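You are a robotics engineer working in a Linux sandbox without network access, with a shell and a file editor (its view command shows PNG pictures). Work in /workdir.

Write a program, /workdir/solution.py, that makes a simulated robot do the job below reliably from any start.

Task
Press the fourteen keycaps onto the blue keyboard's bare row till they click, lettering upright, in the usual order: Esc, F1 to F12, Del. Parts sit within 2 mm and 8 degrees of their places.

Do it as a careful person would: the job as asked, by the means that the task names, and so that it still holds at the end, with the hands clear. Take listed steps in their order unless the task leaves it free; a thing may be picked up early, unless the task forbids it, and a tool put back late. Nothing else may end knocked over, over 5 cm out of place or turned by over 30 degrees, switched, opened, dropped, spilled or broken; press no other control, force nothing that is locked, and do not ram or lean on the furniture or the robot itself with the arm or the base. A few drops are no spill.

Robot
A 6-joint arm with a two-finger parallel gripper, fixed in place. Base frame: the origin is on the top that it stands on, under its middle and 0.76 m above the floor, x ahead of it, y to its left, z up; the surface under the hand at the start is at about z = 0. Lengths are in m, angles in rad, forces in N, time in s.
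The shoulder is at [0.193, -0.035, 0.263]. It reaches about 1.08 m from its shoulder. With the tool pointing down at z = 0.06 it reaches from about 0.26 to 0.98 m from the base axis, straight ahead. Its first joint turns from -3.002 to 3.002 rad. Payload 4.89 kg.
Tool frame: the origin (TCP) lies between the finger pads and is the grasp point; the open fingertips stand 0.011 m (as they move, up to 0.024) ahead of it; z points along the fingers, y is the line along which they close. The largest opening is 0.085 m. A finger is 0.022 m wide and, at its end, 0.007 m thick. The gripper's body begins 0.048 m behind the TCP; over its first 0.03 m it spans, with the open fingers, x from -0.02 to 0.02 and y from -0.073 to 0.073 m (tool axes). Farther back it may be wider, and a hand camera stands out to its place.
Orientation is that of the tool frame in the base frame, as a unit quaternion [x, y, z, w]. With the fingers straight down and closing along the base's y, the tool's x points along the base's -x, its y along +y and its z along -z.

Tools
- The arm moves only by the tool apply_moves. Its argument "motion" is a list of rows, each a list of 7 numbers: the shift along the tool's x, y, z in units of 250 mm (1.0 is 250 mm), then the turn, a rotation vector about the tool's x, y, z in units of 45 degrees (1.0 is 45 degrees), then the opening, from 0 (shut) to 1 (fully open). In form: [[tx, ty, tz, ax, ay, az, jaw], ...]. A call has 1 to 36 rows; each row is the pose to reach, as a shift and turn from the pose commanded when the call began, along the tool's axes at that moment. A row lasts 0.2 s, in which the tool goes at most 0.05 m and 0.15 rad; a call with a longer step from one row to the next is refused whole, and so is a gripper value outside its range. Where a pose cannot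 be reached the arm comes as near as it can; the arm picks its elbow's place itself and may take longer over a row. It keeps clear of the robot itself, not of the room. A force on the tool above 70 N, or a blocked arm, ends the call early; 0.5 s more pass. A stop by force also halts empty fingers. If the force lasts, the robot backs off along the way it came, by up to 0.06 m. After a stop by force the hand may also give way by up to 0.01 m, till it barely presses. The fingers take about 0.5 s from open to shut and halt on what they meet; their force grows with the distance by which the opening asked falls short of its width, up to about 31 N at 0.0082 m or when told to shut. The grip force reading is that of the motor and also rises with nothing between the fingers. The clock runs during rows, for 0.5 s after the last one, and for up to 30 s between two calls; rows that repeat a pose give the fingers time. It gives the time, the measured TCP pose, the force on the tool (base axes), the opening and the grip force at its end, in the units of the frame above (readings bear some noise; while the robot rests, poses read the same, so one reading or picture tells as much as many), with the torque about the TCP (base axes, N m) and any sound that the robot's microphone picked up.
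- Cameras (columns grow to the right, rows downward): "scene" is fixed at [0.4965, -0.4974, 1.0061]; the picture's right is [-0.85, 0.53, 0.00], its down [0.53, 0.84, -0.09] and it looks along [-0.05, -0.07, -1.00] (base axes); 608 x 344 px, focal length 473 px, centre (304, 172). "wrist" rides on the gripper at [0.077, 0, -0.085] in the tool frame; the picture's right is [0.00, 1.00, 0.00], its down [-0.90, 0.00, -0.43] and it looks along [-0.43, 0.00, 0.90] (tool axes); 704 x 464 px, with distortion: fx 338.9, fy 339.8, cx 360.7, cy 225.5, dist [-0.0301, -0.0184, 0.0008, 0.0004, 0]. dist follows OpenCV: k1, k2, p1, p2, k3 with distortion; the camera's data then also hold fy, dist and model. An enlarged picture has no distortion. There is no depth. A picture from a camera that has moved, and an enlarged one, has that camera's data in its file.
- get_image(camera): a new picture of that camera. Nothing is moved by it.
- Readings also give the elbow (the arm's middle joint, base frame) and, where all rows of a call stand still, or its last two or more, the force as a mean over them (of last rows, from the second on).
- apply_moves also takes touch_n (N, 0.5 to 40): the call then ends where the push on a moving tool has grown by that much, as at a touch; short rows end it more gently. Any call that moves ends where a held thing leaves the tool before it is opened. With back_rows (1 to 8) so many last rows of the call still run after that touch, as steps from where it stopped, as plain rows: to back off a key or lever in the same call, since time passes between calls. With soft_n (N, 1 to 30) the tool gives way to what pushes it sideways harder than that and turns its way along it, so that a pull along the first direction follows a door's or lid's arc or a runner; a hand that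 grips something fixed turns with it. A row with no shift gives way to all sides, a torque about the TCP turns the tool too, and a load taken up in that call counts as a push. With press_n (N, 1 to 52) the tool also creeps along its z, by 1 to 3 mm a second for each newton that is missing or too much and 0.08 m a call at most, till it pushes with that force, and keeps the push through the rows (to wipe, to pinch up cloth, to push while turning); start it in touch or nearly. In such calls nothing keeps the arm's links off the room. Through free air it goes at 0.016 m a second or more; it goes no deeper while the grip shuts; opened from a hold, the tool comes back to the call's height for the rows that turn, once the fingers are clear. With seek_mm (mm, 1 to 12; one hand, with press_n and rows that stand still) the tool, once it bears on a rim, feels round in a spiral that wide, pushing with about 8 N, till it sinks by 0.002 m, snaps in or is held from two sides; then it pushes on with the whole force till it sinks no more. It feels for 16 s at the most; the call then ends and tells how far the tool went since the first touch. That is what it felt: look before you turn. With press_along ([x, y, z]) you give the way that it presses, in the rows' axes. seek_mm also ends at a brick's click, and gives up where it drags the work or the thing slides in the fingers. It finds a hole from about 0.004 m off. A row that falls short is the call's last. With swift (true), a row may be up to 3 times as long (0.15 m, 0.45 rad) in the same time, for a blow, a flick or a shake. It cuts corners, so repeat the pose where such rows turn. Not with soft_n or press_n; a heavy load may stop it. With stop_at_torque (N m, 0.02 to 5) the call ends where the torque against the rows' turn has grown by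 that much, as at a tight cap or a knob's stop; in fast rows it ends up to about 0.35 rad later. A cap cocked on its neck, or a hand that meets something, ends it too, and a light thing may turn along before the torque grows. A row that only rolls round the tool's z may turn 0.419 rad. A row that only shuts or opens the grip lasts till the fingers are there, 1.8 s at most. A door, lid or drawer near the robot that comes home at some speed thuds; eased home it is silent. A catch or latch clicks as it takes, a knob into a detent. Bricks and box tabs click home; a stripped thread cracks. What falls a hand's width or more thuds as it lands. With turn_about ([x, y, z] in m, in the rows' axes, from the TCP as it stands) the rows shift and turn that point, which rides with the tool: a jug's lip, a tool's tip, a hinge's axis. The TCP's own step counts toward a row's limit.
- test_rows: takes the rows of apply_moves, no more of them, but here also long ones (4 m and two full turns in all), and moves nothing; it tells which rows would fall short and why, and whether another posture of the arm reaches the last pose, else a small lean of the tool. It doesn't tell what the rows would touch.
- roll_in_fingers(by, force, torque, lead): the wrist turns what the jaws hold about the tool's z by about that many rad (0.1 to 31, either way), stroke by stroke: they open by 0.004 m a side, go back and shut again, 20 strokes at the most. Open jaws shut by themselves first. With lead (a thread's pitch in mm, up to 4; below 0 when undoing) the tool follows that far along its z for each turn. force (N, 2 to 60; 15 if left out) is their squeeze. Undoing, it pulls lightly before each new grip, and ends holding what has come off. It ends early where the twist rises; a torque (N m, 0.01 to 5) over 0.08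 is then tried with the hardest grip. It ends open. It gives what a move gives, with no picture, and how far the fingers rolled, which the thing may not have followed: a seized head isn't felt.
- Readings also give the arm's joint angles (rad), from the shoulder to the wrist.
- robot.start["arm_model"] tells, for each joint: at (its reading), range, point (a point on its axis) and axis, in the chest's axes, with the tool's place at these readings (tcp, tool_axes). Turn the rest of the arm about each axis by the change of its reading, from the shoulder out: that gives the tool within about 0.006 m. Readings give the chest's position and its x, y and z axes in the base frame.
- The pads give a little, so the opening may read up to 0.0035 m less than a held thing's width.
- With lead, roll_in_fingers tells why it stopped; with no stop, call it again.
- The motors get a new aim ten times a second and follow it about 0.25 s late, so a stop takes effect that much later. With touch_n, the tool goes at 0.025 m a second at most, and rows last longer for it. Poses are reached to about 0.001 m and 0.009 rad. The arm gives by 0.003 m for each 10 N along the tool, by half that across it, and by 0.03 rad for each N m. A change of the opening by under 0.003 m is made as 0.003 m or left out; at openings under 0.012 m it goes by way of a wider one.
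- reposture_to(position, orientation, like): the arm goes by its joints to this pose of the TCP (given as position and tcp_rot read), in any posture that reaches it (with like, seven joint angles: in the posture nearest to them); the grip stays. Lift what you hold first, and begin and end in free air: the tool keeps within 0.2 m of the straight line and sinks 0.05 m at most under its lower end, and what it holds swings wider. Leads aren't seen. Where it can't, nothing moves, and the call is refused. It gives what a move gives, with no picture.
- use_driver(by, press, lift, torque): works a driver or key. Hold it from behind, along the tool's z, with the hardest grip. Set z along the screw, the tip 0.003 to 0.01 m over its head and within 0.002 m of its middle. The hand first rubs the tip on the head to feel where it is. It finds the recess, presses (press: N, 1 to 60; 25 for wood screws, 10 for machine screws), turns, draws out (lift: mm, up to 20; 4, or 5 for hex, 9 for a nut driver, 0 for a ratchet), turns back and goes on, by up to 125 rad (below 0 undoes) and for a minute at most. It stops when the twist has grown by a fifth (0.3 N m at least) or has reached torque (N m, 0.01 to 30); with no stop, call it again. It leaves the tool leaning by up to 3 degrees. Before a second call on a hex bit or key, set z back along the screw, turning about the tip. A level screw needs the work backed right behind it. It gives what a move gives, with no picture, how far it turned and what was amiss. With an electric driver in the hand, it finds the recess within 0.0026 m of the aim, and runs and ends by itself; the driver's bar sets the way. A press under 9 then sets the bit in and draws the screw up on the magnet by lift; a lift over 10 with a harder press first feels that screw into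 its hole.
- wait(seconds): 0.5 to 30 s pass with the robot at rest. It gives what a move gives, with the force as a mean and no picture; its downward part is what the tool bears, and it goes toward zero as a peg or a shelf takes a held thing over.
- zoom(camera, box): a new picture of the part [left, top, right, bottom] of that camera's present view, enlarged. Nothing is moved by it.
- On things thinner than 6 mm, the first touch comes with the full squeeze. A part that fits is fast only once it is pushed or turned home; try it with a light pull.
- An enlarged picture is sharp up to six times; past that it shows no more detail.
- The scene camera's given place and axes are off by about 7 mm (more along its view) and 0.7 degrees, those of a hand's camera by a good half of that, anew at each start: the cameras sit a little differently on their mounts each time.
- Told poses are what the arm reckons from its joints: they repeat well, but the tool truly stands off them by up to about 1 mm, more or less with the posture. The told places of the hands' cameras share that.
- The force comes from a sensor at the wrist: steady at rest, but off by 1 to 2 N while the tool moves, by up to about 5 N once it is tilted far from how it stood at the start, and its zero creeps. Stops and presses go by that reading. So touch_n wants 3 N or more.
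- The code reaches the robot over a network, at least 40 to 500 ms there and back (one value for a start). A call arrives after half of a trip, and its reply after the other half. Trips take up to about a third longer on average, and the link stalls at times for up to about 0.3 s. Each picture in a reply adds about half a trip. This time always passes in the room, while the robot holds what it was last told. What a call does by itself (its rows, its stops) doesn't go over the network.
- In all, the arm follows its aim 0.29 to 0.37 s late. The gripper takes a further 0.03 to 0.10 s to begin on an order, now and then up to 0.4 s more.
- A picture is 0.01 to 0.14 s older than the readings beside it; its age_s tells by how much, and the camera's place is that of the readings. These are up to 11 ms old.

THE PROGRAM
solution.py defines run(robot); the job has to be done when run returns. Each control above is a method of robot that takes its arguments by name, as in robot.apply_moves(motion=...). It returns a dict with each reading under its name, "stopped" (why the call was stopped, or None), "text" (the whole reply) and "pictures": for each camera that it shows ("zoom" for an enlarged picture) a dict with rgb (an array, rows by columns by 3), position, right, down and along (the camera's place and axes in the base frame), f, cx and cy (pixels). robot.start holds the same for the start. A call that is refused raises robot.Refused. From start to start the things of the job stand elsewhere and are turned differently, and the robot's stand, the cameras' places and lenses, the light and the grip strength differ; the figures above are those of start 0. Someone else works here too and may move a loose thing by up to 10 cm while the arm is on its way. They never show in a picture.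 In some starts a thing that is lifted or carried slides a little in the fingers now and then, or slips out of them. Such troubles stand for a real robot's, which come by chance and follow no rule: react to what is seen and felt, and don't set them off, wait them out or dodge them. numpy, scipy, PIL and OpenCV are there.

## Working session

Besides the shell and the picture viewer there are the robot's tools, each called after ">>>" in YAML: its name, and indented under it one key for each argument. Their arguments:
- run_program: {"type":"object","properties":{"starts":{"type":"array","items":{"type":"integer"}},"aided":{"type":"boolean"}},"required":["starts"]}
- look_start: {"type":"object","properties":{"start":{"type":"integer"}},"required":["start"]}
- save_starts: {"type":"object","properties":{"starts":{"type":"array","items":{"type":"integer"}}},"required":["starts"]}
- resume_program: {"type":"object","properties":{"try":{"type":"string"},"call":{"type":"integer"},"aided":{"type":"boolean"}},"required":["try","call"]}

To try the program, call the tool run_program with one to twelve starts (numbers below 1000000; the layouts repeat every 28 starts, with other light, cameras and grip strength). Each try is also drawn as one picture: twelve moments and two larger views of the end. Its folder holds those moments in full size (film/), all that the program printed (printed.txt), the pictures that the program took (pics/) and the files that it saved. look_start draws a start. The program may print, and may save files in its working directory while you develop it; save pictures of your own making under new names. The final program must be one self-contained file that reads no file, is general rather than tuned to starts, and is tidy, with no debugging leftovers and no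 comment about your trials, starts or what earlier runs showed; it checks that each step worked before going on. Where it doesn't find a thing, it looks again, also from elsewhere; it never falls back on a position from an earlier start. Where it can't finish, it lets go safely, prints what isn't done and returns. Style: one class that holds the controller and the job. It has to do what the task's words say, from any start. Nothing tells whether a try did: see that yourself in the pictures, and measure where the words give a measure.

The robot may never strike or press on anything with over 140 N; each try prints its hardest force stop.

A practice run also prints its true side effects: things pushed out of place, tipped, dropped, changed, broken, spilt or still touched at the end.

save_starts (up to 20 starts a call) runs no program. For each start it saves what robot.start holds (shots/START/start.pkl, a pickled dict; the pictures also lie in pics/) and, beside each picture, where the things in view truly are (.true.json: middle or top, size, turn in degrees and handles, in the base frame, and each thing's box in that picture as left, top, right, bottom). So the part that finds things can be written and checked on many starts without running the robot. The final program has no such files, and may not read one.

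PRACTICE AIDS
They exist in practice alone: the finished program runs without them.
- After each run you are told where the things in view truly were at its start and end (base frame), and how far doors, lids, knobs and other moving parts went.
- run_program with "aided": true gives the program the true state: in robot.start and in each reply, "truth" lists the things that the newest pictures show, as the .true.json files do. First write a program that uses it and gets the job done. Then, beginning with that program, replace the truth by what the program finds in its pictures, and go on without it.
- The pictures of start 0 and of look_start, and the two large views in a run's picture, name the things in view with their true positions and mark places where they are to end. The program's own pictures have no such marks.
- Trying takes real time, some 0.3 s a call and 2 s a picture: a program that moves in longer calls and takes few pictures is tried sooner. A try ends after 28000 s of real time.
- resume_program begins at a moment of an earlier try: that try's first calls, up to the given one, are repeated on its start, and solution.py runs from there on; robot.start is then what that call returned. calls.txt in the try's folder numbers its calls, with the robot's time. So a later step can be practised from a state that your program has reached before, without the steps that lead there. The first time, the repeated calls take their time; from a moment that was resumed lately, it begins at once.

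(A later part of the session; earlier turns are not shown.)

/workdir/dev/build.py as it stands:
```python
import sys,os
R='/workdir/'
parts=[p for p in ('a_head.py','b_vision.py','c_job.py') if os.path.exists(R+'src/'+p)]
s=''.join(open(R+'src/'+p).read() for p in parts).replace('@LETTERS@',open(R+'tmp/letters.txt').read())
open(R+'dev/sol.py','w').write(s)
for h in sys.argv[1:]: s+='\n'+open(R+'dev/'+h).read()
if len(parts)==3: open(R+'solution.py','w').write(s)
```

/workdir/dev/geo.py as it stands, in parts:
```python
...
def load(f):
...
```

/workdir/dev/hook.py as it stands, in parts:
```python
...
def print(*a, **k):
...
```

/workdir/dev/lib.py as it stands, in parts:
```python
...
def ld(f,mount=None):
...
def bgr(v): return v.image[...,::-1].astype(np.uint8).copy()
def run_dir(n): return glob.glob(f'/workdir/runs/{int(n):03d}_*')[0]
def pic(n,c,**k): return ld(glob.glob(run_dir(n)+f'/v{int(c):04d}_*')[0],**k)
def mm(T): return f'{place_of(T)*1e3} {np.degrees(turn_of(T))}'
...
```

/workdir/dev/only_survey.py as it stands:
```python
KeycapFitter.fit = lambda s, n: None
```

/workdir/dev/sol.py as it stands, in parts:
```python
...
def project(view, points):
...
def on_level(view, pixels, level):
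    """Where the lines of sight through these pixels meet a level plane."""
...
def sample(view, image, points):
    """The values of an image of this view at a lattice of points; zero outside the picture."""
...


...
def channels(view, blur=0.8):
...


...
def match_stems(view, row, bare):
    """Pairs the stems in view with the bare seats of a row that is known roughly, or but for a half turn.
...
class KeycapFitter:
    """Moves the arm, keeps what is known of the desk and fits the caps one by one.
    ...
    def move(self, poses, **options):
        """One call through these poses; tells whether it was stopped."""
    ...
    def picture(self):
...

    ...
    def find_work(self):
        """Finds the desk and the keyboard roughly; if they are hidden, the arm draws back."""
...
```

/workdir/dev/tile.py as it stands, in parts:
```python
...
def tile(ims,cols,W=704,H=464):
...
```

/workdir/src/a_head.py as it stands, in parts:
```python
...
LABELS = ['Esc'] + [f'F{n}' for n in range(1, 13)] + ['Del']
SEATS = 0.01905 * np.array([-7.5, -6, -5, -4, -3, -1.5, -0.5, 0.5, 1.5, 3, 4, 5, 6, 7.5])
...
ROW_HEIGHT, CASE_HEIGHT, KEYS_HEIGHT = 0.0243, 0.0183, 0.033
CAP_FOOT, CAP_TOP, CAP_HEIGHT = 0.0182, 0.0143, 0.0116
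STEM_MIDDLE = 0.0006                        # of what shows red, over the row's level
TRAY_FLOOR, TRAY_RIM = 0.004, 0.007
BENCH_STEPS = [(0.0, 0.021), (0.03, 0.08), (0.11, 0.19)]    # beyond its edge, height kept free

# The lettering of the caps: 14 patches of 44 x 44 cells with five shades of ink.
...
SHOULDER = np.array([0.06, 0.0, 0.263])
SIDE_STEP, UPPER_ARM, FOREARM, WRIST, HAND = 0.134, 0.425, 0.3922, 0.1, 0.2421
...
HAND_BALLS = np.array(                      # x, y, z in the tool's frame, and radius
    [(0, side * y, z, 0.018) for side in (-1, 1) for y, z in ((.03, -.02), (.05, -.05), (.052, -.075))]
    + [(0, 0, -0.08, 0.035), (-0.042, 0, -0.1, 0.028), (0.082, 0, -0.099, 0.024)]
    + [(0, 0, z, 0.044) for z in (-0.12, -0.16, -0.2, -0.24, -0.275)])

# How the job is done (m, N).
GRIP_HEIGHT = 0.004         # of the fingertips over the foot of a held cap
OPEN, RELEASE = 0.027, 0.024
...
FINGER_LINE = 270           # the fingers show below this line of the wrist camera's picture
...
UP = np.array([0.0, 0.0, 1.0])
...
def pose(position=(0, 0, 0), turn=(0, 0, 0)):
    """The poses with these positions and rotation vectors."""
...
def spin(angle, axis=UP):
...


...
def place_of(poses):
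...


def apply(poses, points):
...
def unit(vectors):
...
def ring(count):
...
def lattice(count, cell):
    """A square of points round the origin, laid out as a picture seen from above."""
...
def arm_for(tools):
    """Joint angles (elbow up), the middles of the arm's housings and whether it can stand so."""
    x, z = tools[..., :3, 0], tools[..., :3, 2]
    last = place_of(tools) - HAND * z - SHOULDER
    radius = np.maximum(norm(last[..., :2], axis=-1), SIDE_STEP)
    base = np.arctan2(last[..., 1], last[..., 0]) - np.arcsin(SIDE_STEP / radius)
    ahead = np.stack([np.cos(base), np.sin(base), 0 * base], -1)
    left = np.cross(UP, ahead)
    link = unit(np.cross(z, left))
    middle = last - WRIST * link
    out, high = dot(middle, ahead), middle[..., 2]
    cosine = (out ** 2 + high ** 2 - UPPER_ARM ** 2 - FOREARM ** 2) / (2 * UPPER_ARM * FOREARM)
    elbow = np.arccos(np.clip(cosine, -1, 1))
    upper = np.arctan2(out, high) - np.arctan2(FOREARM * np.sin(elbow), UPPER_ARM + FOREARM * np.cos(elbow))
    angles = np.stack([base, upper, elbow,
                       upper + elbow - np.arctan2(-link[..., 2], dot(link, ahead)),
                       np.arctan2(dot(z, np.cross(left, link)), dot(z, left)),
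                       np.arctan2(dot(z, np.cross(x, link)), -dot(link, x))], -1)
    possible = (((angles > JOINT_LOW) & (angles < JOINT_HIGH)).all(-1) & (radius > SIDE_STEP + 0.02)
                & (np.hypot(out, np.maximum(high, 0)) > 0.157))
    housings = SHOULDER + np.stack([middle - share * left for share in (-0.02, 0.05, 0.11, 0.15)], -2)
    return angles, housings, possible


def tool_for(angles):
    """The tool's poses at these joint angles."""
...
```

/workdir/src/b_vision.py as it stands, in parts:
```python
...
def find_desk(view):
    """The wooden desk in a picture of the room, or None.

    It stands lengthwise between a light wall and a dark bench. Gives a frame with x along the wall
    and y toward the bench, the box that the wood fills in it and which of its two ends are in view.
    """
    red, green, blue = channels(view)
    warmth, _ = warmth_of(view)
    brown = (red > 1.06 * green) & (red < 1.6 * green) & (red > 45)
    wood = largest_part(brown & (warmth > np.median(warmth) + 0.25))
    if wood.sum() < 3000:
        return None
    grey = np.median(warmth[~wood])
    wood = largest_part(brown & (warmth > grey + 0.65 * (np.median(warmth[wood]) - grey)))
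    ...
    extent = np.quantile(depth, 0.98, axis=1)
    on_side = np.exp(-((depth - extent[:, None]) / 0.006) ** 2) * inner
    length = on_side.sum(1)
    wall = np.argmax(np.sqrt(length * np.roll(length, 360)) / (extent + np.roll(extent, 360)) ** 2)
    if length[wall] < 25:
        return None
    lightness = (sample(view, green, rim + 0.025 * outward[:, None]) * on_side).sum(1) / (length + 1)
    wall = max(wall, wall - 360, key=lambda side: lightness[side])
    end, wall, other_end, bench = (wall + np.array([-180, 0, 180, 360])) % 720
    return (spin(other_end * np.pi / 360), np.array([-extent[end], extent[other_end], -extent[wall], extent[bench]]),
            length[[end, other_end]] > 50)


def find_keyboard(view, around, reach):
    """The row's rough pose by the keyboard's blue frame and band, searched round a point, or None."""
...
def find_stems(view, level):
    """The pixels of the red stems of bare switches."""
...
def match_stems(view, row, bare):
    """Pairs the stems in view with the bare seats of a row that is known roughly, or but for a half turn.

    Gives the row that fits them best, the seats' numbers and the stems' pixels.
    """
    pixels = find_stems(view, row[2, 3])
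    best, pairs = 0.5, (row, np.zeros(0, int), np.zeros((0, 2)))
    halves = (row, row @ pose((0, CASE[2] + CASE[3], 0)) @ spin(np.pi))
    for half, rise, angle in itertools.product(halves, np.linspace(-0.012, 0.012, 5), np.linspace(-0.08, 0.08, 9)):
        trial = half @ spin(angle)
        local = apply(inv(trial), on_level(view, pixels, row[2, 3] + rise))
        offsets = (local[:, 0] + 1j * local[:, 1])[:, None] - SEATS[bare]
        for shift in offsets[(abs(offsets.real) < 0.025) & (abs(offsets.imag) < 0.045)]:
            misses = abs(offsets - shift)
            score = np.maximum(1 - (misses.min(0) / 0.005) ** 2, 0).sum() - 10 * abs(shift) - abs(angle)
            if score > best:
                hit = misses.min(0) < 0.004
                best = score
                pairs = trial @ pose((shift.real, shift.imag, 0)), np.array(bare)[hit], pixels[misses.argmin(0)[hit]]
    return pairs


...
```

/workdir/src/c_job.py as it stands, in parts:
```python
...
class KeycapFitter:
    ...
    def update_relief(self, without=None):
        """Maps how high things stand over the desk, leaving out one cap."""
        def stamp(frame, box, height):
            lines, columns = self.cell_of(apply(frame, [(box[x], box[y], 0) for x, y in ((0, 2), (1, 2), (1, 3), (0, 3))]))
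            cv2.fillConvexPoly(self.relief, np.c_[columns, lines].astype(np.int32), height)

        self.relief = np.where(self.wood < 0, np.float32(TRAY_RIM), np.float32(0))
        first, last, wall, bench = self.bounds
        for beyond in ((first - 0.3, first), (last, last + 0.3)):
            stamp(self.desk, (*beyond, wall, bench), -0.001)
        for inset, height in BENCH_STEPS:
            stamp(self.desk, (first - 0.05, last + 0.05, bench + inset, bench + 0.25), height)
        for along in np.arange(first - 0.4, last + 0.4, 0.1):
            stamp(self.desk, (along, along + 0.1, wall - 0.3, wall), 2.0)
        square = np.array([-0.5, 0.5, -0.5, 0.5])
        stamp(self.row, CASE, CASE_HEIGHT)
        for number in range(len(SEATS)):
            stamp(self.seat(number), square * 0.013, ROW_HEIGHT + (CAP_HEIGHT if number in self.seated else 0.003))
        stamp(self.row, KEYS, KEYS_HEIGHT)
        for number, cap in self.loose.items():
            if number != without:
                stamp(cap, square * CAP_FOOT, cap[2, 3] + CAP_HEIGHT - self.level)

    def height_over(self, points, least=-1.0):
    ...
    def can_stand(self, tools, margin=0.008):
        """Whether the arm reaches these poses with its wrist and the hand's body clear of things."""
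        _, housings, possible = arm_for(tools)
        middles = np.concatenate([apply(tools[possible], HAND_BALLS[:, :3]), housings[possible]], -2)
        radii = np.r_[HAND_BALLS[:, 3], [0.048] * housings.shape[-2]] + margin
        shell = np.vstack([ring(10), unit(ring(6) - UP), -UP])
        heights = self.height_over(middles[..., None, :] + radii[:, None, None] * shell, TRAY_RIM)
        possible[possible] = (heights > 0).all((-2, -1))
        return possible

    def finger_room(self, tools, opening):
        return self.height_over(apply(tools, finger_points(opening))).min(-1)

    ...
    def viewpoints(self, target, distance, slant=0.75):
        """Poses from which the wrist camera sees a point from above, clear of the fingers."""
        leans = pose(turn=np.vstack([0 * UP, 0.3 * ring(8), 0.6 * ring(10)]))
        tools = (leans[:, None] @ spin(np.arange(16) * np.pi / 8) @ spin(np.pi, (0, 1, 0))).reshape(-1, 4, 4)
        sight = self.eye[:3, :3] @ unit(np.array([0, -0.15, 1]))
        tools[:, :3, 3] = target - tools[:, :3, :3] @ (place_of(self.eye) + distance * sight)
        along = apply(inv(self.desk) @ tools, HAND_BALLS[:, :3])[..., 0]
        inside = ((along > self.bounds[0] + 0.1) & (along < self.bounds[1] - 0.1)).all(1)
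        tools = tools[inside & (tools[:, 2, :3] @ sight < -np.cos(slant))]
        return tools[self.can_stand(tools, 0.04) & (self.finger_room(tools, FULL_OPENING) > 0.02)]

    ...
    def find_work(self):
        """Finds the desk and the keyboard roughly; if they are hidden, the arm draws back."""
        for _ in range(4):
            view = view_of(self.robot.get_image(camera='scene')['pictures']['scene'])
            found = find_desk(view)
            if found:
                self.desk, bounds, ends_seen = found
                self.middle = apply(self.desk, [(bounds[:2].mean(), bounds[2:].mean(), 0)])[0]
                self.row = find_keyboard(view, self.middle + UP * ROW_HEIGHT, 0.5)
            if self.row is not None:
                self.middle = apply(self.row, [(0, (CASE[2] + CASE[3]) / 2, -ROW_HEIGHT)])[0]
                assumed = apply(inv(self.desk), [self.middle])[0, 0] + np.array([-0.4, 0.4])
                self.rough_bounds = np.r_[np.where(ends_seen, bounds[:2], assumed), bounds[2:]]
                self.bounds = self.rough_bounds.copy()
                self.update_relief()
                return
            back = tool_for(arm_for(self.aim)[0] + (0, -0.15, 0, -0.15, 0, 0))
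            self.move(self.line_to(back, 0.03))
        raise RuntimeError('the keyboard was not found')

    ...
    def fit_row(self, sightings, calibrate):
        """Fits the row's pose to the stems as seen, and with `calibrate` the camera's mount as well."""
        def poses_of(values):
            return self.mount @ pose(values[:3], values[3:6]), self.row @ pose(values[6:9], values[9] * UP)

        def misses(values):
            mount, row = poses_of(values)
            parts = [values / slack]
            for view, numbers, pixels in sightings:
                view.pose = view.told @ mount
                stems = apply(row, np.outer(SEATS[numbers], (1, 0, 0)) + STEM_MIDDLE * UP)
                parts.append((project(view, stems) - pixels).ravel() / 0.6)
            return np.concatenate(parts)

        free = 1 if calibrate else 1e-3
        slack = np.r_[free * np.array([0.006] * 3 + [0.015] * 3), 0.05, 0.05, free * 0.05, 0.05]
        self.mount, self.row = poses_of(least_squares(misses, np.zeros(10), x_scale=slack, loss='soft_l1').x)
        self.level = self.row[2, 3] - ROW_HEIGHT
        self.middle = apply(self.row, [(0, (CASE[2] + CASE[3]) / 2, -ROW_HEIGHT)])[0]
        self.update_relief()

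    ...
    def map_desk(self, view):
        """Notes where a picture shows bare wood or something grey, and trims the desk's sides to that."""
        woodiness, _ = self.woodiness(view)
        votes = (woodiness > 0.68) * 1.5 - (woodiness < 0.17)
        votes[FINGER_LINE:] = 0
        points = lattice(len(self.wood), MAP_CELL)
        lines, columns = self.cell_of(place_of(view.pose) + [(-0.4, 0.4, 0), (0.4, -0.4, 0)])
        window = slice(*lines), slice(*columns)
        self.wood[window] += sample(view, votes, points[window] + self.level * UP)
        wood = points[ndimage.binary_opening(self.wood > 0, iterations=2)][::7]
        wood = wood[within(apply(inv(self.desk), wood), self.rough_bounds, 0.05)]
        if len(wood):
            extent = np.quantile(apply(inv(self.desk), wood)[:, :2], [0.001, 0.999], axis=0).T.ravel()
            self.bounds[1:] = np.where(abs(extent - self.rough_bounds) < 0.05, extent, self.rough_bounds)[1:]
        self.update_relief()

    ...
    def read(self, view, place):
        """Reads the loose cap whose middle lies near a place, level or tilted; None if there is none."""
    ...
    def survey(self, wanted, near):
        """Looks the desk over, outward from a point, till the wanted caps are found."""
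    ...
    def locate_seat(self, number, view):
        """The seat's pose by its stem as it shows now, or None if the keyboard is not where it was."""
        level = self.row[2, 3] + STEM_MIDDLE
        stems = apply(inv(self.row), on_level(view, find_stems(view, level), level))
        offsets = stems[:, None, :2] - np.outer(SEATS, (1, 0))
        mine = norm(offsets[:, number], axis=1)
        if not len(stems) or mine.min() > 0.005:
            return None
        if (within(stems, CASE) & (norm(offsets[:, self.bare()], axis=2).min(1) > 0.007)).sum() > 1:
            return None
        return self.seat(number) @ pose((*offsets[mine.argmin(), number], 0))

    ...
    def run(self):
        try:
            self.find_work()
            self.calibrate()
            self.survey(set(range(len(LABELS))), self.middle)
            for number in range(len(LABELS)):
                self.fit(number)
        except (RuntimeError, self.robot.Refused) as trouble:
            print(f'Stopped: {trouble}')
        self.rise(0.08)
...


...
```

View /workdir/tmp/a.png

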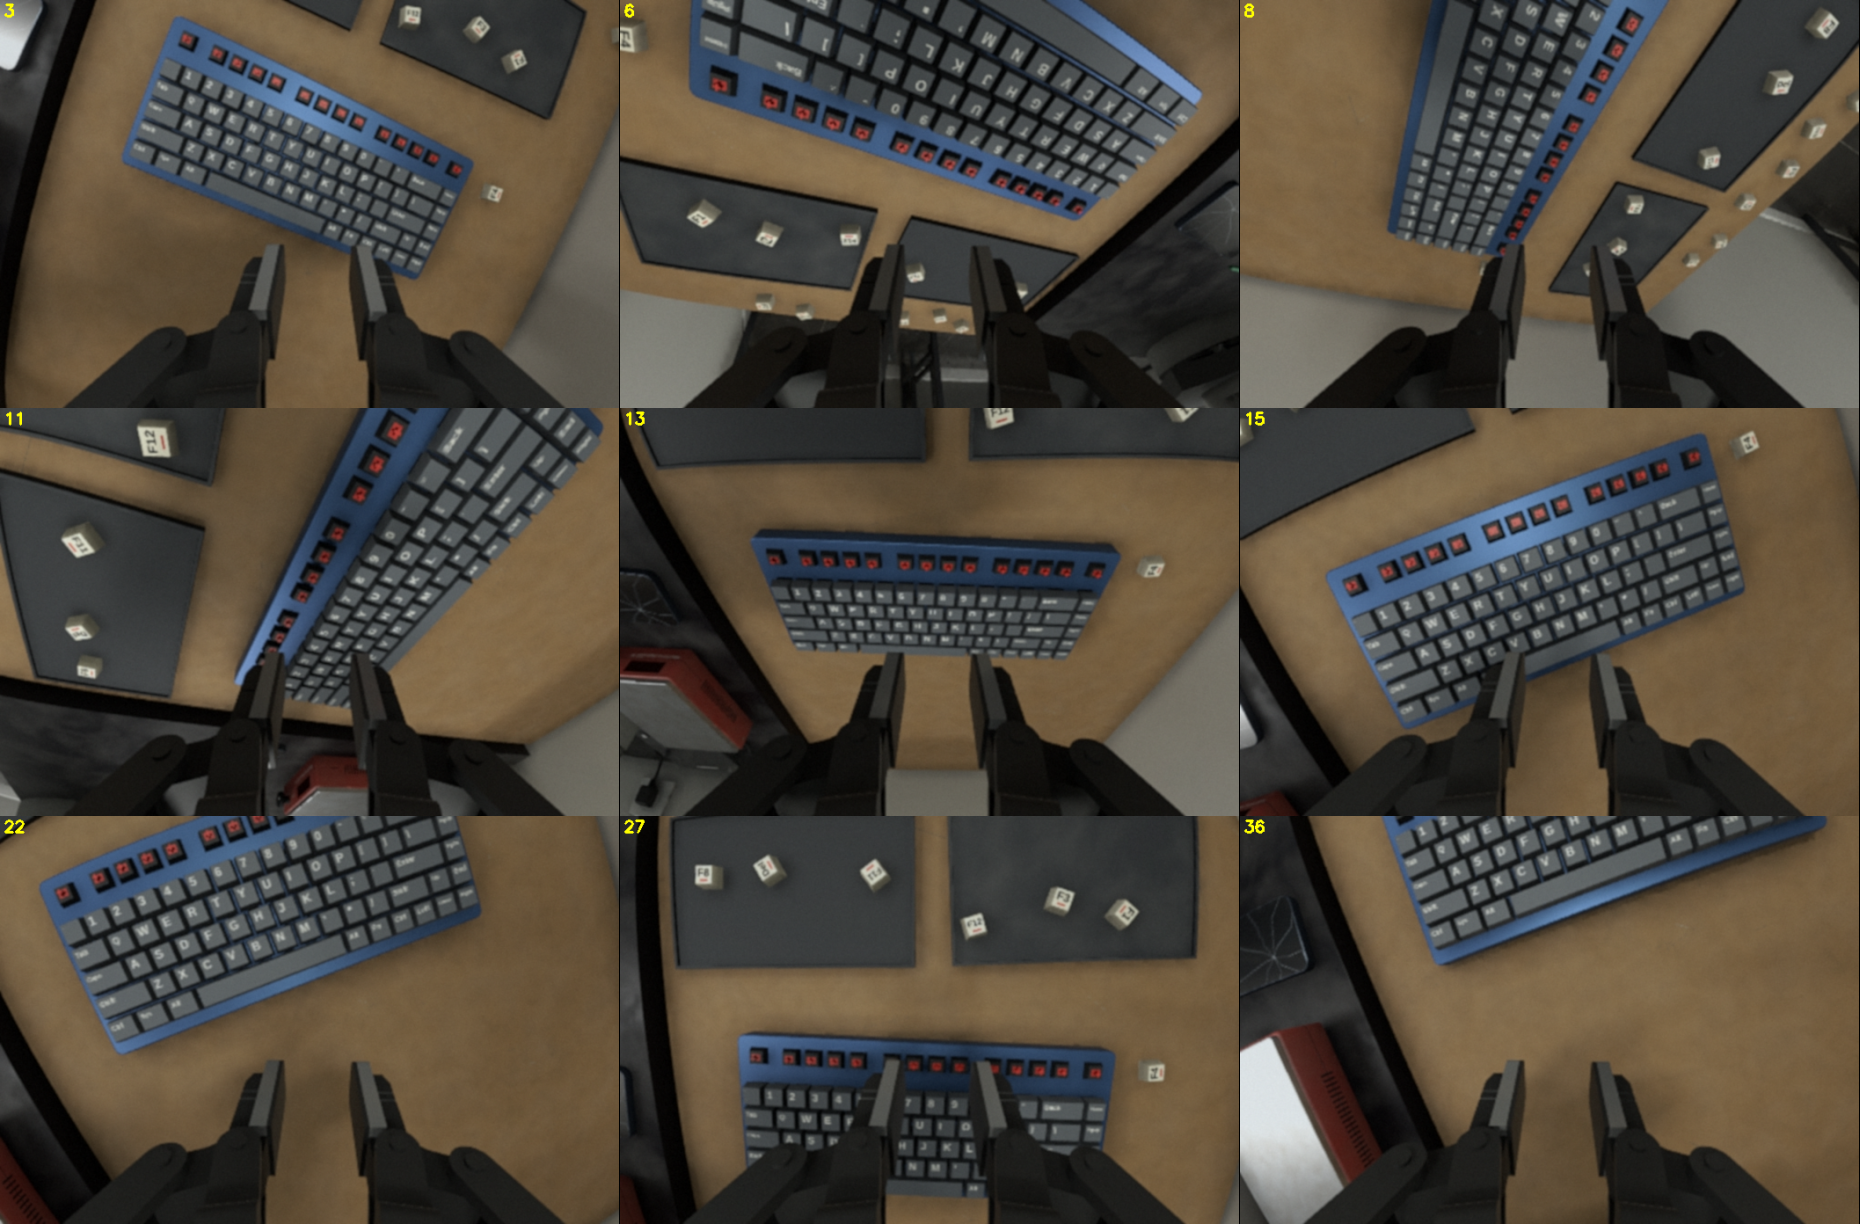

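```bash
cd /workdir && cat > dev/p_room.py <<'E'
def _run(s):
    s.find_work()
    q=arm_for(s.aim)[0]
    def goq(q):
        q0=arm_for(s.aim)[0]; n=int(abs(q-q0).max()/0.06)+1; P=list(tool_for(q0+(q-q0)*np.arange(1,n+1)[:,None]/n))
        for i in range(0,n,18): s.move(P[i:i+18])
        s.move([P[-1]]*2)
    for a,h,az,el in [((0.55,0.45),0.5,-0.78,0.0),((0.55,0.45),0.5,-1.4,0.0),((0.35,0.45),0.45,-0.9,0.1),((0.35,0.45),0.45,-1.7,0.1)]:
        d=np.array([np.cos(az)*np.cos(el-.44),np.sin(az)*np.cos(el-.44),np.sin(el-.44)]); y=unit(np.cross(d,UP))*-1; x=np.cross(y,d)
        T=pose((*a,h)); T[:3,:3]=np.c_[x,y,d]
        q,_,ok=arm_for(T); print(q,ok)
        if ok: goq(q); s.picture()
KeycapFitter.run=_run
E
python3 dev/build.py hook.py p_room.py
```

```text
(no output)
```

>>> run_program:
  starts: [2]
  aided: true

```text
start 2: the program ran to its end; ended at 19 s after 11 calls; force stops 0; side effects: none; picture: runs/014_start2/film.png
truly, at the start (base frame, m): blue keyboard middle [0.652, 0.291, -0.003], turned 43.0 degrees; keycap middle [0.361, 0.423, -0.014], turned -100.0 degrees; keycap middle [0.64, 0.536, -0.01], turned -82.0 degrees; keycap middle [0.314, 0.406, -0.014], turned -71.0 degrees; keycap middle [0.595, 0.504, -0.01], turned 28.0 degrees; keycap middle [0.767, 0.47, -0.014], turned 140.0 degrees; keycap middle [0.43, 0.502, -0.014], turned -30.0 degrees; keycap middle [0.657, 0.696, -0.014], turned 164.0 degrees; keycap middle [0.502, 0.593, -0.014], turned 150.0 degrees; keycap middle [0.374, 0.31, -0.01], turned 43.0 degrees; keycap middle [0.382, 0.469, -0.014], turned 68.0 degrees; keycap middle [0.461, 0.567, -0.014], turned 79.0 degrees; keycap middle [0.475, 0.41, -0.01], turned -98.0 degrees; keycap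 middle [0.561, 0.44, -0.01], turned 63.0 degrees; keycap middle [0.41, 0.351, -0.01], turned 165.0 degrees; drying tray middle [0.429, 0.35, -0.016], turned -134.0 degrees
truly, at the end (base frame, m): blue keyboard middle [0.652, 0.291, -0.003], turned 43.0 degrees; keycap middle [0.361, 0.423, -0.014], turned -100.0 degrees; keycap middle [0.64, 0.536, -0.01], turned -82.0 degrees; keycap middle [0.314, 0.406, -0.014], turned -71.0 degrees; keycap middle [0.595, 0.504, -0.01], turned 28.0 degrees; keycap middle [0.767, 0.47, -0.014], turned 140.0 degrees; keycap middle [0.43, 0.502, -0.014], turned -30.0 degrees; keycap middle [0.657, 0.696, -0.014], turned 164.0 degrees; keycap middle [0.502, 0.593, -0.014], turned 150.0 degrees; keycap middle [0.374, 0.31, -0.01], turned 43.0 degrees; keycap middle [0.382, 0.469, -0.014], turned 68.0 degrees; keycap middle [0.461, 0.567, -0.014], turned 79.0 degrees; keycap middle [0.475, 0.41, -0.01], turned -98.0 degrees; keycap middle [0.561, 0.44, -0.01], turned 63.0 degrees; keycap middle [0.41, 0.351, -0.01], turned 165.0 degrees
[0.87 0.46 1.18 1.47 2.69 1.76] True
[0.81 1.05 0.   0.15 2.39 2.62] False
[1.13 0.44 1.24 0.77 2.58 2.55] True
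[0.95 0.83 0.55 0.19 2.03 2.96] True
calls 11 time 18.4 cpu 1
```

```bash
cd /workdir && cat > dev/t3.py <<'E'
from lib import *
fs=sorted(glob.glob(run_dir(14)+'/v*.pkl'))[1:]
ims=[]
for f in fs:
    v=ld(f); print(v.pose[:3]); ims.append((255*(bgr(v)/255.)**0.7).astype(np.uint8))
cv2.imwrite('tmp/a.png',tile(ims,2))
T=pic(13,36).d['tool']; T[:3,3]=[.7261,.1288,.1478]; q,h,_=arm_for(T); D=pic(13,36).d['desk']
el=place_of(pose(SHOULDER)@spin(q[0])@spin(q[1],(0,1,0))@pose(UP*UPPER_ARM))
print(q,'housings',apply(inv(D),h),'elbow',apply(inv(D),[el]),'tcp',apply(inv(D),[place_of(T)]),pic(13,36).d['bounds'],mm(D))
E
python3 dev/t3.py
```

```text
[[ 0.7  -0.    0.71  0.47]
 [ 0.71  0.   -0.7   0.53]
 [-0.    1.    0.    0.47]]
[[ 0.78 -0.07  0.62  0.29]
 [ 0.62  0.08 -0.78  0.53]
 [ 0.    0.99  0.1   0.41]]
[[ 0.99  0.01 -0.13  0.36]
 [-0.13  0.1  -0.99  0.55]
 [ 0.    0.99  0.1   0.41]]
[-0.08  0.68  1.39  1.84  1.38  1.08] housings [[-0.4  -0.56  0.4 ]
 [-0.45 -0.51  0.4 ]
 [-0.49 -0.46  0.4 ]
 [-0.51 -0.43  0.4 ]] elbow [[-0.24 -0.22  0.59]] tcp [[-0.42 -0.61  0.15]] [-0.64  0.11 -1.   -0.42] [0. 0. 0.] [  0.    0.  134.5]
```

View /workdir/tmp/a.png

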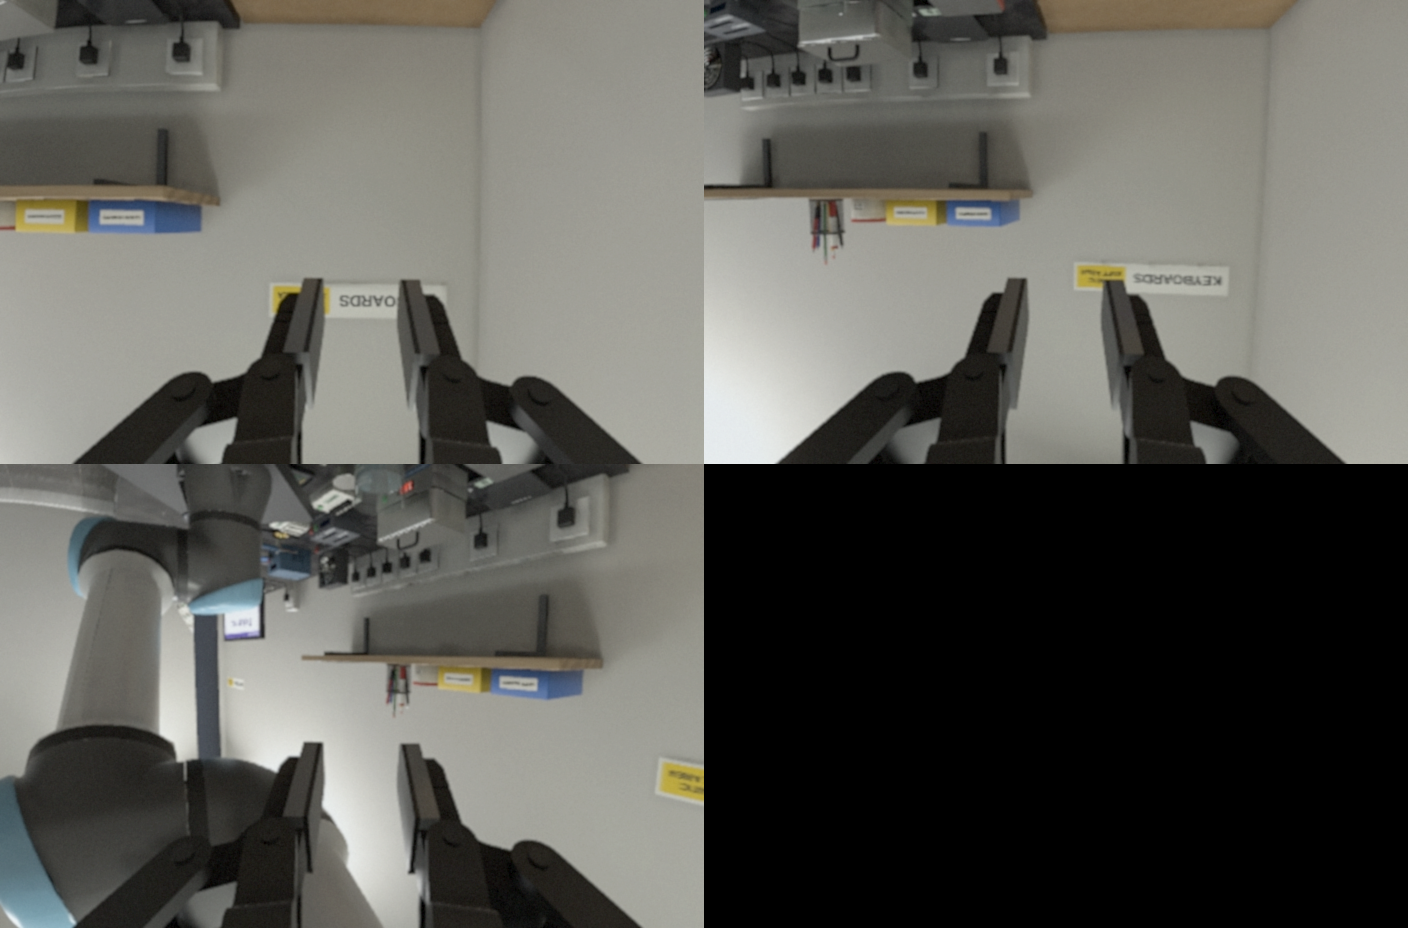

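```bash
cd /workdir && cat > dev/t3.py <<'E'
from lib import *
vs=[ld(f,mount=pose(*np.split(np.load('tmp/y2.npy')[:6],2))) for f in sorted(glob.glob(run_dir(14)+'/v*.pkl'))[1:]]
D=spin(np.radians(135))
def tri(*px):
    r=least_squares(lambda p:np.concatenate([project(v,[p])[0]-q for v,q in zip(vs,px) if q]),[.8,-.2,.4]); return apply(inv(D),[r.x])[0]*1e3,abs(r.fun).max()
print('shelf front corner',tri((166,193),(1011-704,193),(563,663-464)))
print('shelf back corner',tri((219,200),(1032-704,194),(602,663-464)))
print('box top front',tri((155,233),(1003-704,226),(548,698-464)))
print('bracket foot',tri((163,130),(983-704,132),(543,596-464)))
print('bench rear corner',tri((240,27),(1046-704,38),(628,472-464)))
print('desk rear wall corner',tri((481,27),(1269-704,27),None))
print('bath handle',tri(None,(843-704,58),(407,547-464)))
print('strip corner',tri((219,89),(1029-704,97),(606,545-464)))
E
python3 dev/t3.py; python3 - <<'E'
import json,glob
seen={}
for f in glob.glob('/workdir/shots/*/pics/*.true.json'):
    for t in json.load(open(f))['things']: seen.setdefault(t['name'],(t['size'],t['foot_top_z']))
print(seen)
E
```

```text
shelf front corner (array([-537.88, -380.8 ,  408.24]), np.float64(1.4373325619974935))
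shelf back corner (array([-755.76, -380.82,  406.84]), np.float64(0.719352169107907))
box top front (array([-541.14, -359.54,  476.93]), np.float64(1.301865266057689))
bracket foot (array([-768.28, -235.37,  238.59]), np.float64(0.7257028023881276))
bench rear corner (array([-760.2 , -416.14,   -6.7 ]), np.float64(1.0137922383517264))
desk rear wall corner (array([ -791.23, -1003.87,   -36.99]), np.float64(0.764470306484327))
bath handle (array([-421.65,  -87.93,  155.55]), np.float64(0.5095261575025631))
strip corner (array([-759.08, -373.21,  144.55]), np.float64(0.960468380644727))Traceback (most recent call last):
  File "<stdin>", line 4, in <module>
KeyError: 'size'
```

```bash
cd /workdir && cat > dev/t4.py <<'E'
from lib import *
y=np.load('tmp/y2.npy'); M=pose(y[:3],y[3:6]); row=pose(y[6:9])@spin(y[9])@pose((0,.053,0))
ims=[]
for c in(3,6,8,11,13,15,22,27):
    v=pic(13,c,mount=M); _,n,px=match_stems(v,row,list(range(14)))
    P=apply(row,np.outer(SEATS[n],(1,0,0))+STEM_MIDDLE*UP); e=px-project(v,P)
    loc=apply(inv(row),on_level(v,px,row[2,3]+STEM_MIDDLE)); ray=unit(apply(inv(row),[place_of(v.pose)])-loc)
    print(c,n); print('  u',(loc[:,0]-SEATS[n])*1e3); print('  tan',ray[:,0]/ray[:,2]); print('  v',loc[:,1]*1e3,(ray[:,1]/ray[:,2]).mean())
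    red, green, blue = channels(v, 0.6); r=np.minimum(red - green, red - 2 * green + blue) / (red + 15)
    G=apply(row,lattice(1200,0.00025)[550:650]); a=sample(v,v.image,G)[...,::-1].astype(np.uint8).copy(); b=sample(v,r,G)
    a2=cv2.cvtColor(np.clip(b*400,0,255).astype(np.uint8),cv2.COLOR_GRAY2BGR); a2[(b>.22)&~ndimage.binary_erosion(b>.22)]=(0,255,0)
    ims+=[a,a2]
cv2.imwrite('tmp/a.png',np.vstack(ims[:12]))
E
python3 dev/t4.py
```

```text
3 [ 0  1  2  3  4  5  6  7  8  9 10 11 12 13]
  u [-0.17 -0.15 -0.46 -0.57 -0.56 -0.57 -0.56 -0.74 -0.88 -1.05 -1.28 -1.23 -1.29 -1.4 ]
  tan [ 0.4   0.3   0.24  0.17  0.1   0.   -0.06 -0.13 -0.19 -0.29 -0.36 -0.42 -0.49 -0.59]
  v [-0.01  0.18 -0.05  0.32  0.2   0.13  0.12  0.3   0.17  0.18  0.32 -0.01 -0.02  0.33] -0.18870726719172873
6 [ 0  1  2  3  4  5  6  7  8  9 10 11 12 13]
  u [1.6  1.45 0.86 1.11 1.13 0.97 0.81 0.54 0.56 0.39 0.45 0.35 0.36 0.22]
  tan [ 1.17  1.02  0.92  0.81  0.7   0.55  0.44  0.34  0.23  0.08 -0.03 -0.13 -0.24 -0.39]
  v [-0.48 -0.62 -0.4  -0.53 -0.47 -0.5  -0.39 -0.47 -0.49 -0.4  -0.29 -0.35 -0.29 -0.25] -0.5635050061893664
8 [ 1  2  3  4  5  6  7  8  9 10 11 12 13]
  u [-0.26 -0.44 -0.32 -0.48 -0.83 -0.7  -0.74 -1.   -0.8  -0.68 -0.32 -1.27 -0.65]
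  tan [-0.02 -0.11 -0.19 -0.28 -0.4  -0.49 -0.57 -0.66 -0.79 -0.87 -0.96 -1.04 -1.17]
  v [-0.79 -0.96 -0.85 -1.   -0.93 -0.91 -0.93 -1.01 -1.21 -1.19 -1.05 -1.3  -2.27] -0.3866798481358869
11 [ 3  4  5  6  7  8  9 10 11]
  u [0.05 0.48 1.08 0.61 0.57 0.6  0.42 0.26 0.2 ]
  tan [0.99 0.88 0.72 0.61 0.5  0.39 0.23 0.12 0.02]
  v [0.84 0.82 1.03 0.86 0.81 0.75 0.78 0.77 0.71] 0.3925455929834472
13 [ 0  1  2  3  4  5  6  7  8  9 10 11 12 13]
  u [ 0.07 -0.1  -0.15 -0.22 -0.19 -0.63 -0.67 -0.89 -0.63 -1.09 -1.12 -1.18 -1.36 -1.32]
  tan [ 0.64  0.5   0.42  0.33  0.24  0.11  0.02 -0.07 -0.16 -0.29 -0.38 -0.47 -0.55 -0.69]
  v [1.09 1.1  1.26 1.23 1.05 1.25 1.21 0.79 1.05 1.15 1.14 0.87 1.12 1.05] 0.6945476119162656
15 [ 0  1  2  3  4  5  6  7  8  9 10 11 12 13]
  u [ 0.01  0.1   0.03 -0.17 -0.12 -0.34 -0.34 -0.19 -0.31 -0.42 -0.54 -0.5  -0.53 -0.65]
  tan [ 0.54  0.42  0.33  0.26  0.17  0.05 -0.03 -0.11 -0.19 -0.31 -0.39 -0.47 -0.55 -0.67]
  v [0.38 0.26 0.4  0.44 0.44 0.44 0.48 0.4  0.46 0.44 0.38 0.46 0.48 0.47] -0.11535515159843113
22 [0 1 2 3 4 5 6]
  u [ 0.14  0.14  0.   -0.   -0.09 -0.31 -0.24]
  tan [ 0.54  0.42  0.34  0.26  0.18  0.06 -0.02]
  v [0.15 0.16 0.17 0.24 0.18 0.28 0.33] -0.45092599066904476
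27 [ 0  1  2  3  4  6  7  8  9 10 11 12 13]
  u [ 0.38 -0.02 -0.01 -0.26 -0.27 -0.51 -0.56 -0.8   0.24 -0.98 -0.93 -1.09 -1.19]
  tan [ 0.63  0.51  0.43  0.35  0.27  0.07 -0.01 -0.09 -0.21 -0.29 -0.37 -0.45 -0.57]
  v [0.75 0.6  0.43 0.54 0.64 0.49 0.46 0.65 0.67 0.53 0.63 0.54 0.49] 0.3198291115208009
```

View /workdir/tmp/a.png

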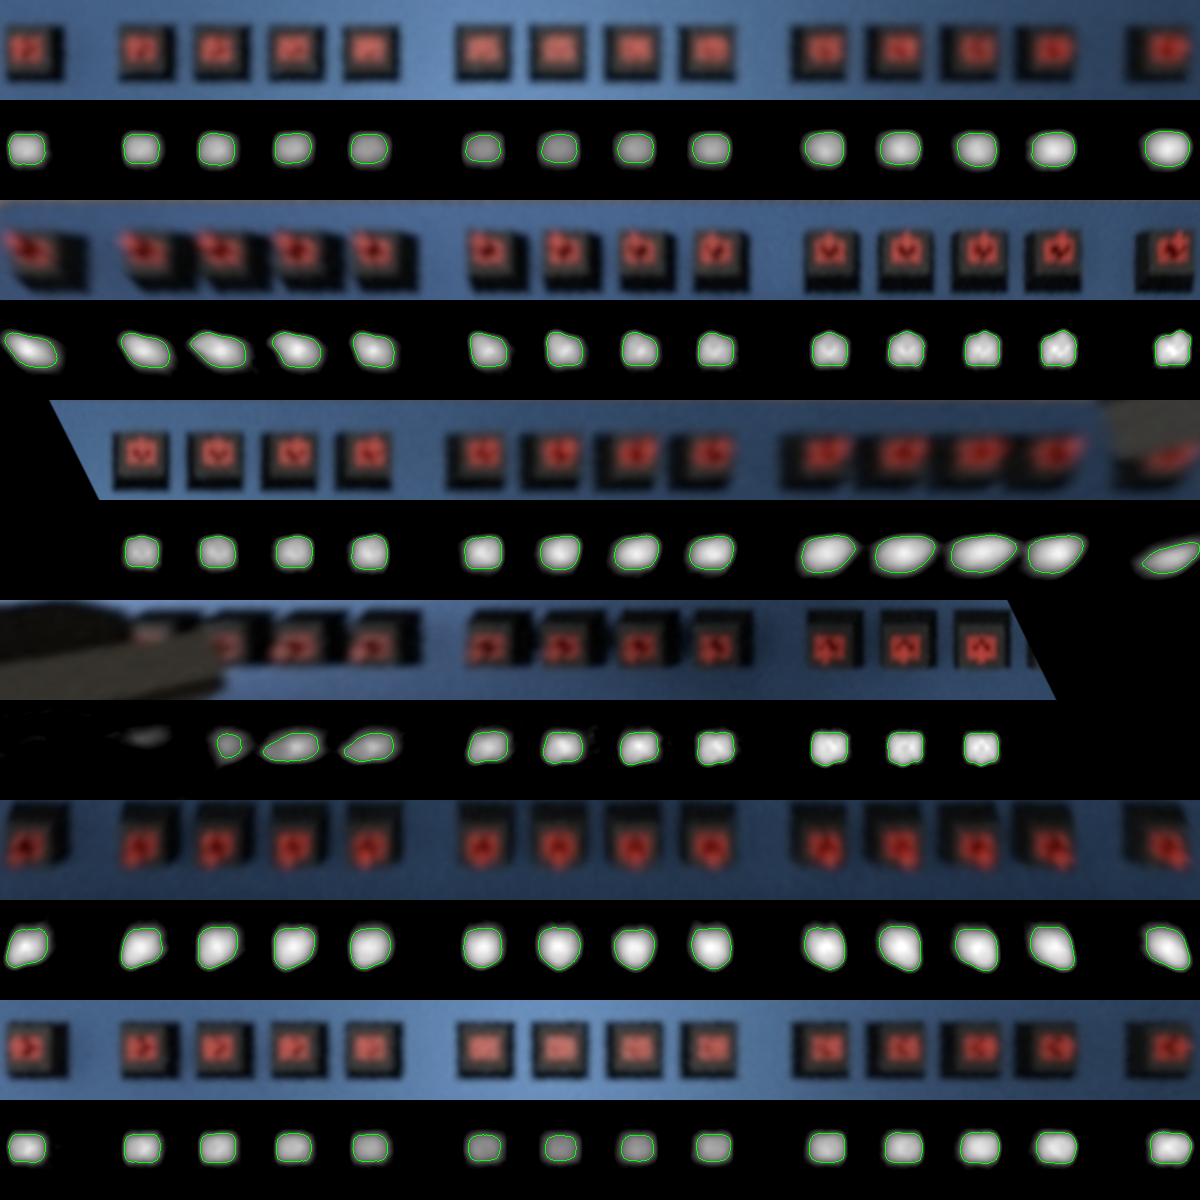

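```bash
cd /workdir && cat > dev/ed.py <<'E'
def sub(f,*pairs):
    p='/workdir/src/'+f; s=open(p).read()
    for a,b in zip(pairs[::2],pairs[1::2]):
        assert s.count(a)==1,(s.count(a),a); s=s.replace(a,b)
    open(p,'w').write(s)
def block(f,start,end,new):
    p='/workdir/src/'+f; s=open(p).read(); a=s.index(start); b=s.index(end,a+1) if end else len(s)
    open(p,'w').write(s[:a]+new+s[b:])
E
cd dev && python3 - <<'E'
from ed import *
sub('a_head.py',"STEM_MIDDLE = 0.0006                        # of what shows red, over the row's level\n","",
"BENCH_STEPS = [(0.0, 0.021), (0.03, 0.08), (0.11, 0.19)]    # beyond its edge, height kept free\n",
"""
# The desk stands in a corner, with a bench along its other side and a shelf over the back of that.
DESK_LENGTH = 0.88
BENCH_STEPS = [(0.0, 0.021), (0.03, 0.08), (0.11, 0.19)]    # beyond its edge, height kept free
SHELF_DEPTH, SHELF_HEIGHT = 0.24, 0.39
""",
"""    housings = SHOULDER + np.stack([middle - share * left for share in (-0.02, 0.05, 0.11, 0.15)], -2)
    return angles, housings, possible
""","""    bend = UPPER_ARM * (np.sin(upper)[..., None] * ahead + np.cos(upper)[..., None] * UP)
    end = middle - SIDE_STEP * left
    balls = ([middle - side * left for side in (-0.02, 0.05, 0.11, 0.15)]
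             + [bend + side * left for side in (-0.02, 0.07, 0.16)]
             + [share * bend + SIDE_STEP * left for share in (0.3, 0.5, 0.75)]
             + [bend + share * (end - bend) for share in (0.25, 0.5, 0.75)])
    return angles, SHOULDER + np.stack(balls, -2), possible
""",
"the middles of the arm's housings and","the middles of balls that fill the arm and",
"\n# How the job is done","ARM_RADII = [0.048] * 4 + [0.065] * 3 + [0.058] * 3 + [0.048] * 3   # wrist, elbow, upper arm, forearm\n\n# How the job is done")
sub('b_vision.py',"""    It stands lengthwise between a light wall and a dark bench. Gives a frame with x along the wall
    and y toward the bench, the box that the wood fills in it and which of its two ends are in view.
""","""    It stands lengthwise between a light wall and a dark bench. Gives a frame with y from the wall
    toward the bench and x toward the open end, and the box that the desk fills in that frame.
""",
"""    end, wall, other_end, bench = (wall + np.array([-180, 0, 180, 360])) % 720
    return (spin(other_end * np.pi / 360), np.array([-extent[end], extent[other_end], -extent[wall], extent[bench]]),
            length[[end, other_end]] > 50)
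""","""    wall, front, bench = (wall + np.array([0, 180, 360])) % 720
    return spin(front * np.pi / 360), np.array([extent[front] - DESK_LENGTH, extent[front], -extent[wall], extent[bench]])
""")
block('c_job.py',"        _, housings, possible = arm_for(tools)","    def finger_room","""        _, arm, possible = arm_for(tools)
        middles = np.concatenate([apply(tools[possible], HAND_BALLS[:, :3]), arm[possible]], -2)
        radii = np.r_[HAND_BALLS[:, 3], ARM_RADII] + margin
        x, y, z = np.moveaxis(apply(inv(self.desk), middles), -1, 0)
        back, _, wall, bench = self.bounds
        shelf = np.maximum([x - back - SHELF_DEPTH, bench + 0.02 - y, self.level + SHELF_HEIGHT - z], 0)
        room = np.min([x - back - 0.01, y - wall, norm(shelf, axis=0) - 0.01], 0) - radii
        low = len(HAND_BALLS) + 4
        shell = radii[:low, None, None] * np.vstack([ring(10), unit(ring(6) - UP), -UP])
        heights = self.height_over(middles[:, :low, None] + shell, TRAY_RIM)
        possible[possible] = (room > 0).all(-1) & (heights > 0).all((-2, -1))
        return possible

""")
sub('c_job.py',"""        along = apply(inv(self.desk) @ tools, HAND_BALLS[:, :3])[..., 0]
        inside = ((along > self.bounds[0] + 0.1) & (along < self.bounds[1] - 0.1)).all(1)
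        tools = tools[inside & (tools[:, 2, :3] @ sight < -np.cos(slant))]
""","""        tools = tools[tools[:, 2, :3] @ sight < -np.cos(slant)]
""",
"""                self.desk, bounds, ends_seen = found
                self.middle = apply(self.desk, [(bounds[:2].mean(), bounds[2:].mean(), 0)])[0]
                self.row = find_keyboard(view, self.middle + UP * ROW_HEIGHT, 0.5)
""","""                self.desk, self.rough_bounds = found
                centre = apply(self.desk, [(*self.rough_bounds.reshape(2, 2).mean(1), ROW_HEIGHT)])[0]
                self.row = find_keyboard(view, centre, 0.45)
""",
"""                assumed = apply(inv(self.desk), [self.middle])[0, 0] + np.array([-0.4, 0.4])
                self.rough_bounds = np.r_[np.where(ends_seen, bounds[:2], assumed), bounds[2:]]
""","",
"np.outer(SEATS[numbers], (1, 0, 0)) + STEM_MIDDLE * UP)","np.outer(SEATS[numbers], (1, 0, 0)))",
"level = self.row[2, 3] + STEM_MIDDLE","level = self.row[2, 3]",
"            self.bounds[1:] = np.where(abs(extent - self.rough_bounds) < 0.05, extent, self.rough_bounds)[1:]\n",
"            self.bounds = np.where(abs(extent - self.rough_bounds) < 0.05, extent, self.rough_bounds)\n            self.bounds[0] = self.bounds[1] - DESK_LENGTH\n",
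"""        for beyond in ((first - 0.3, first), (last, last + 0.3)):
            stamp(self.desk, (*beyond, wall, bench), -0.001)
""","""        stamp(self.desk, (last, last + 0.3, wall, bench), -0.001)
""",
"self.survey(set(range(len(LABELS))), self.middle)","self.survey(set(range(len(LABELS))), self.middle + 0.2 * self.desk[:3, 0])")
sub('b_vision.py',"""    pixels = find_stems(view, row[2, 3])
""","""    pixels = find_stems(view, row[2, 3])
    pixels = pixels[(pixels[:, 1] < FINGER_LINE) | (abs(pixels[:, 0] - view.lens[0, 2]) > 130)]
""")
E
cd .. && python3 dev/build.py hook.py only_survey.py
```

```text
(no output)
```

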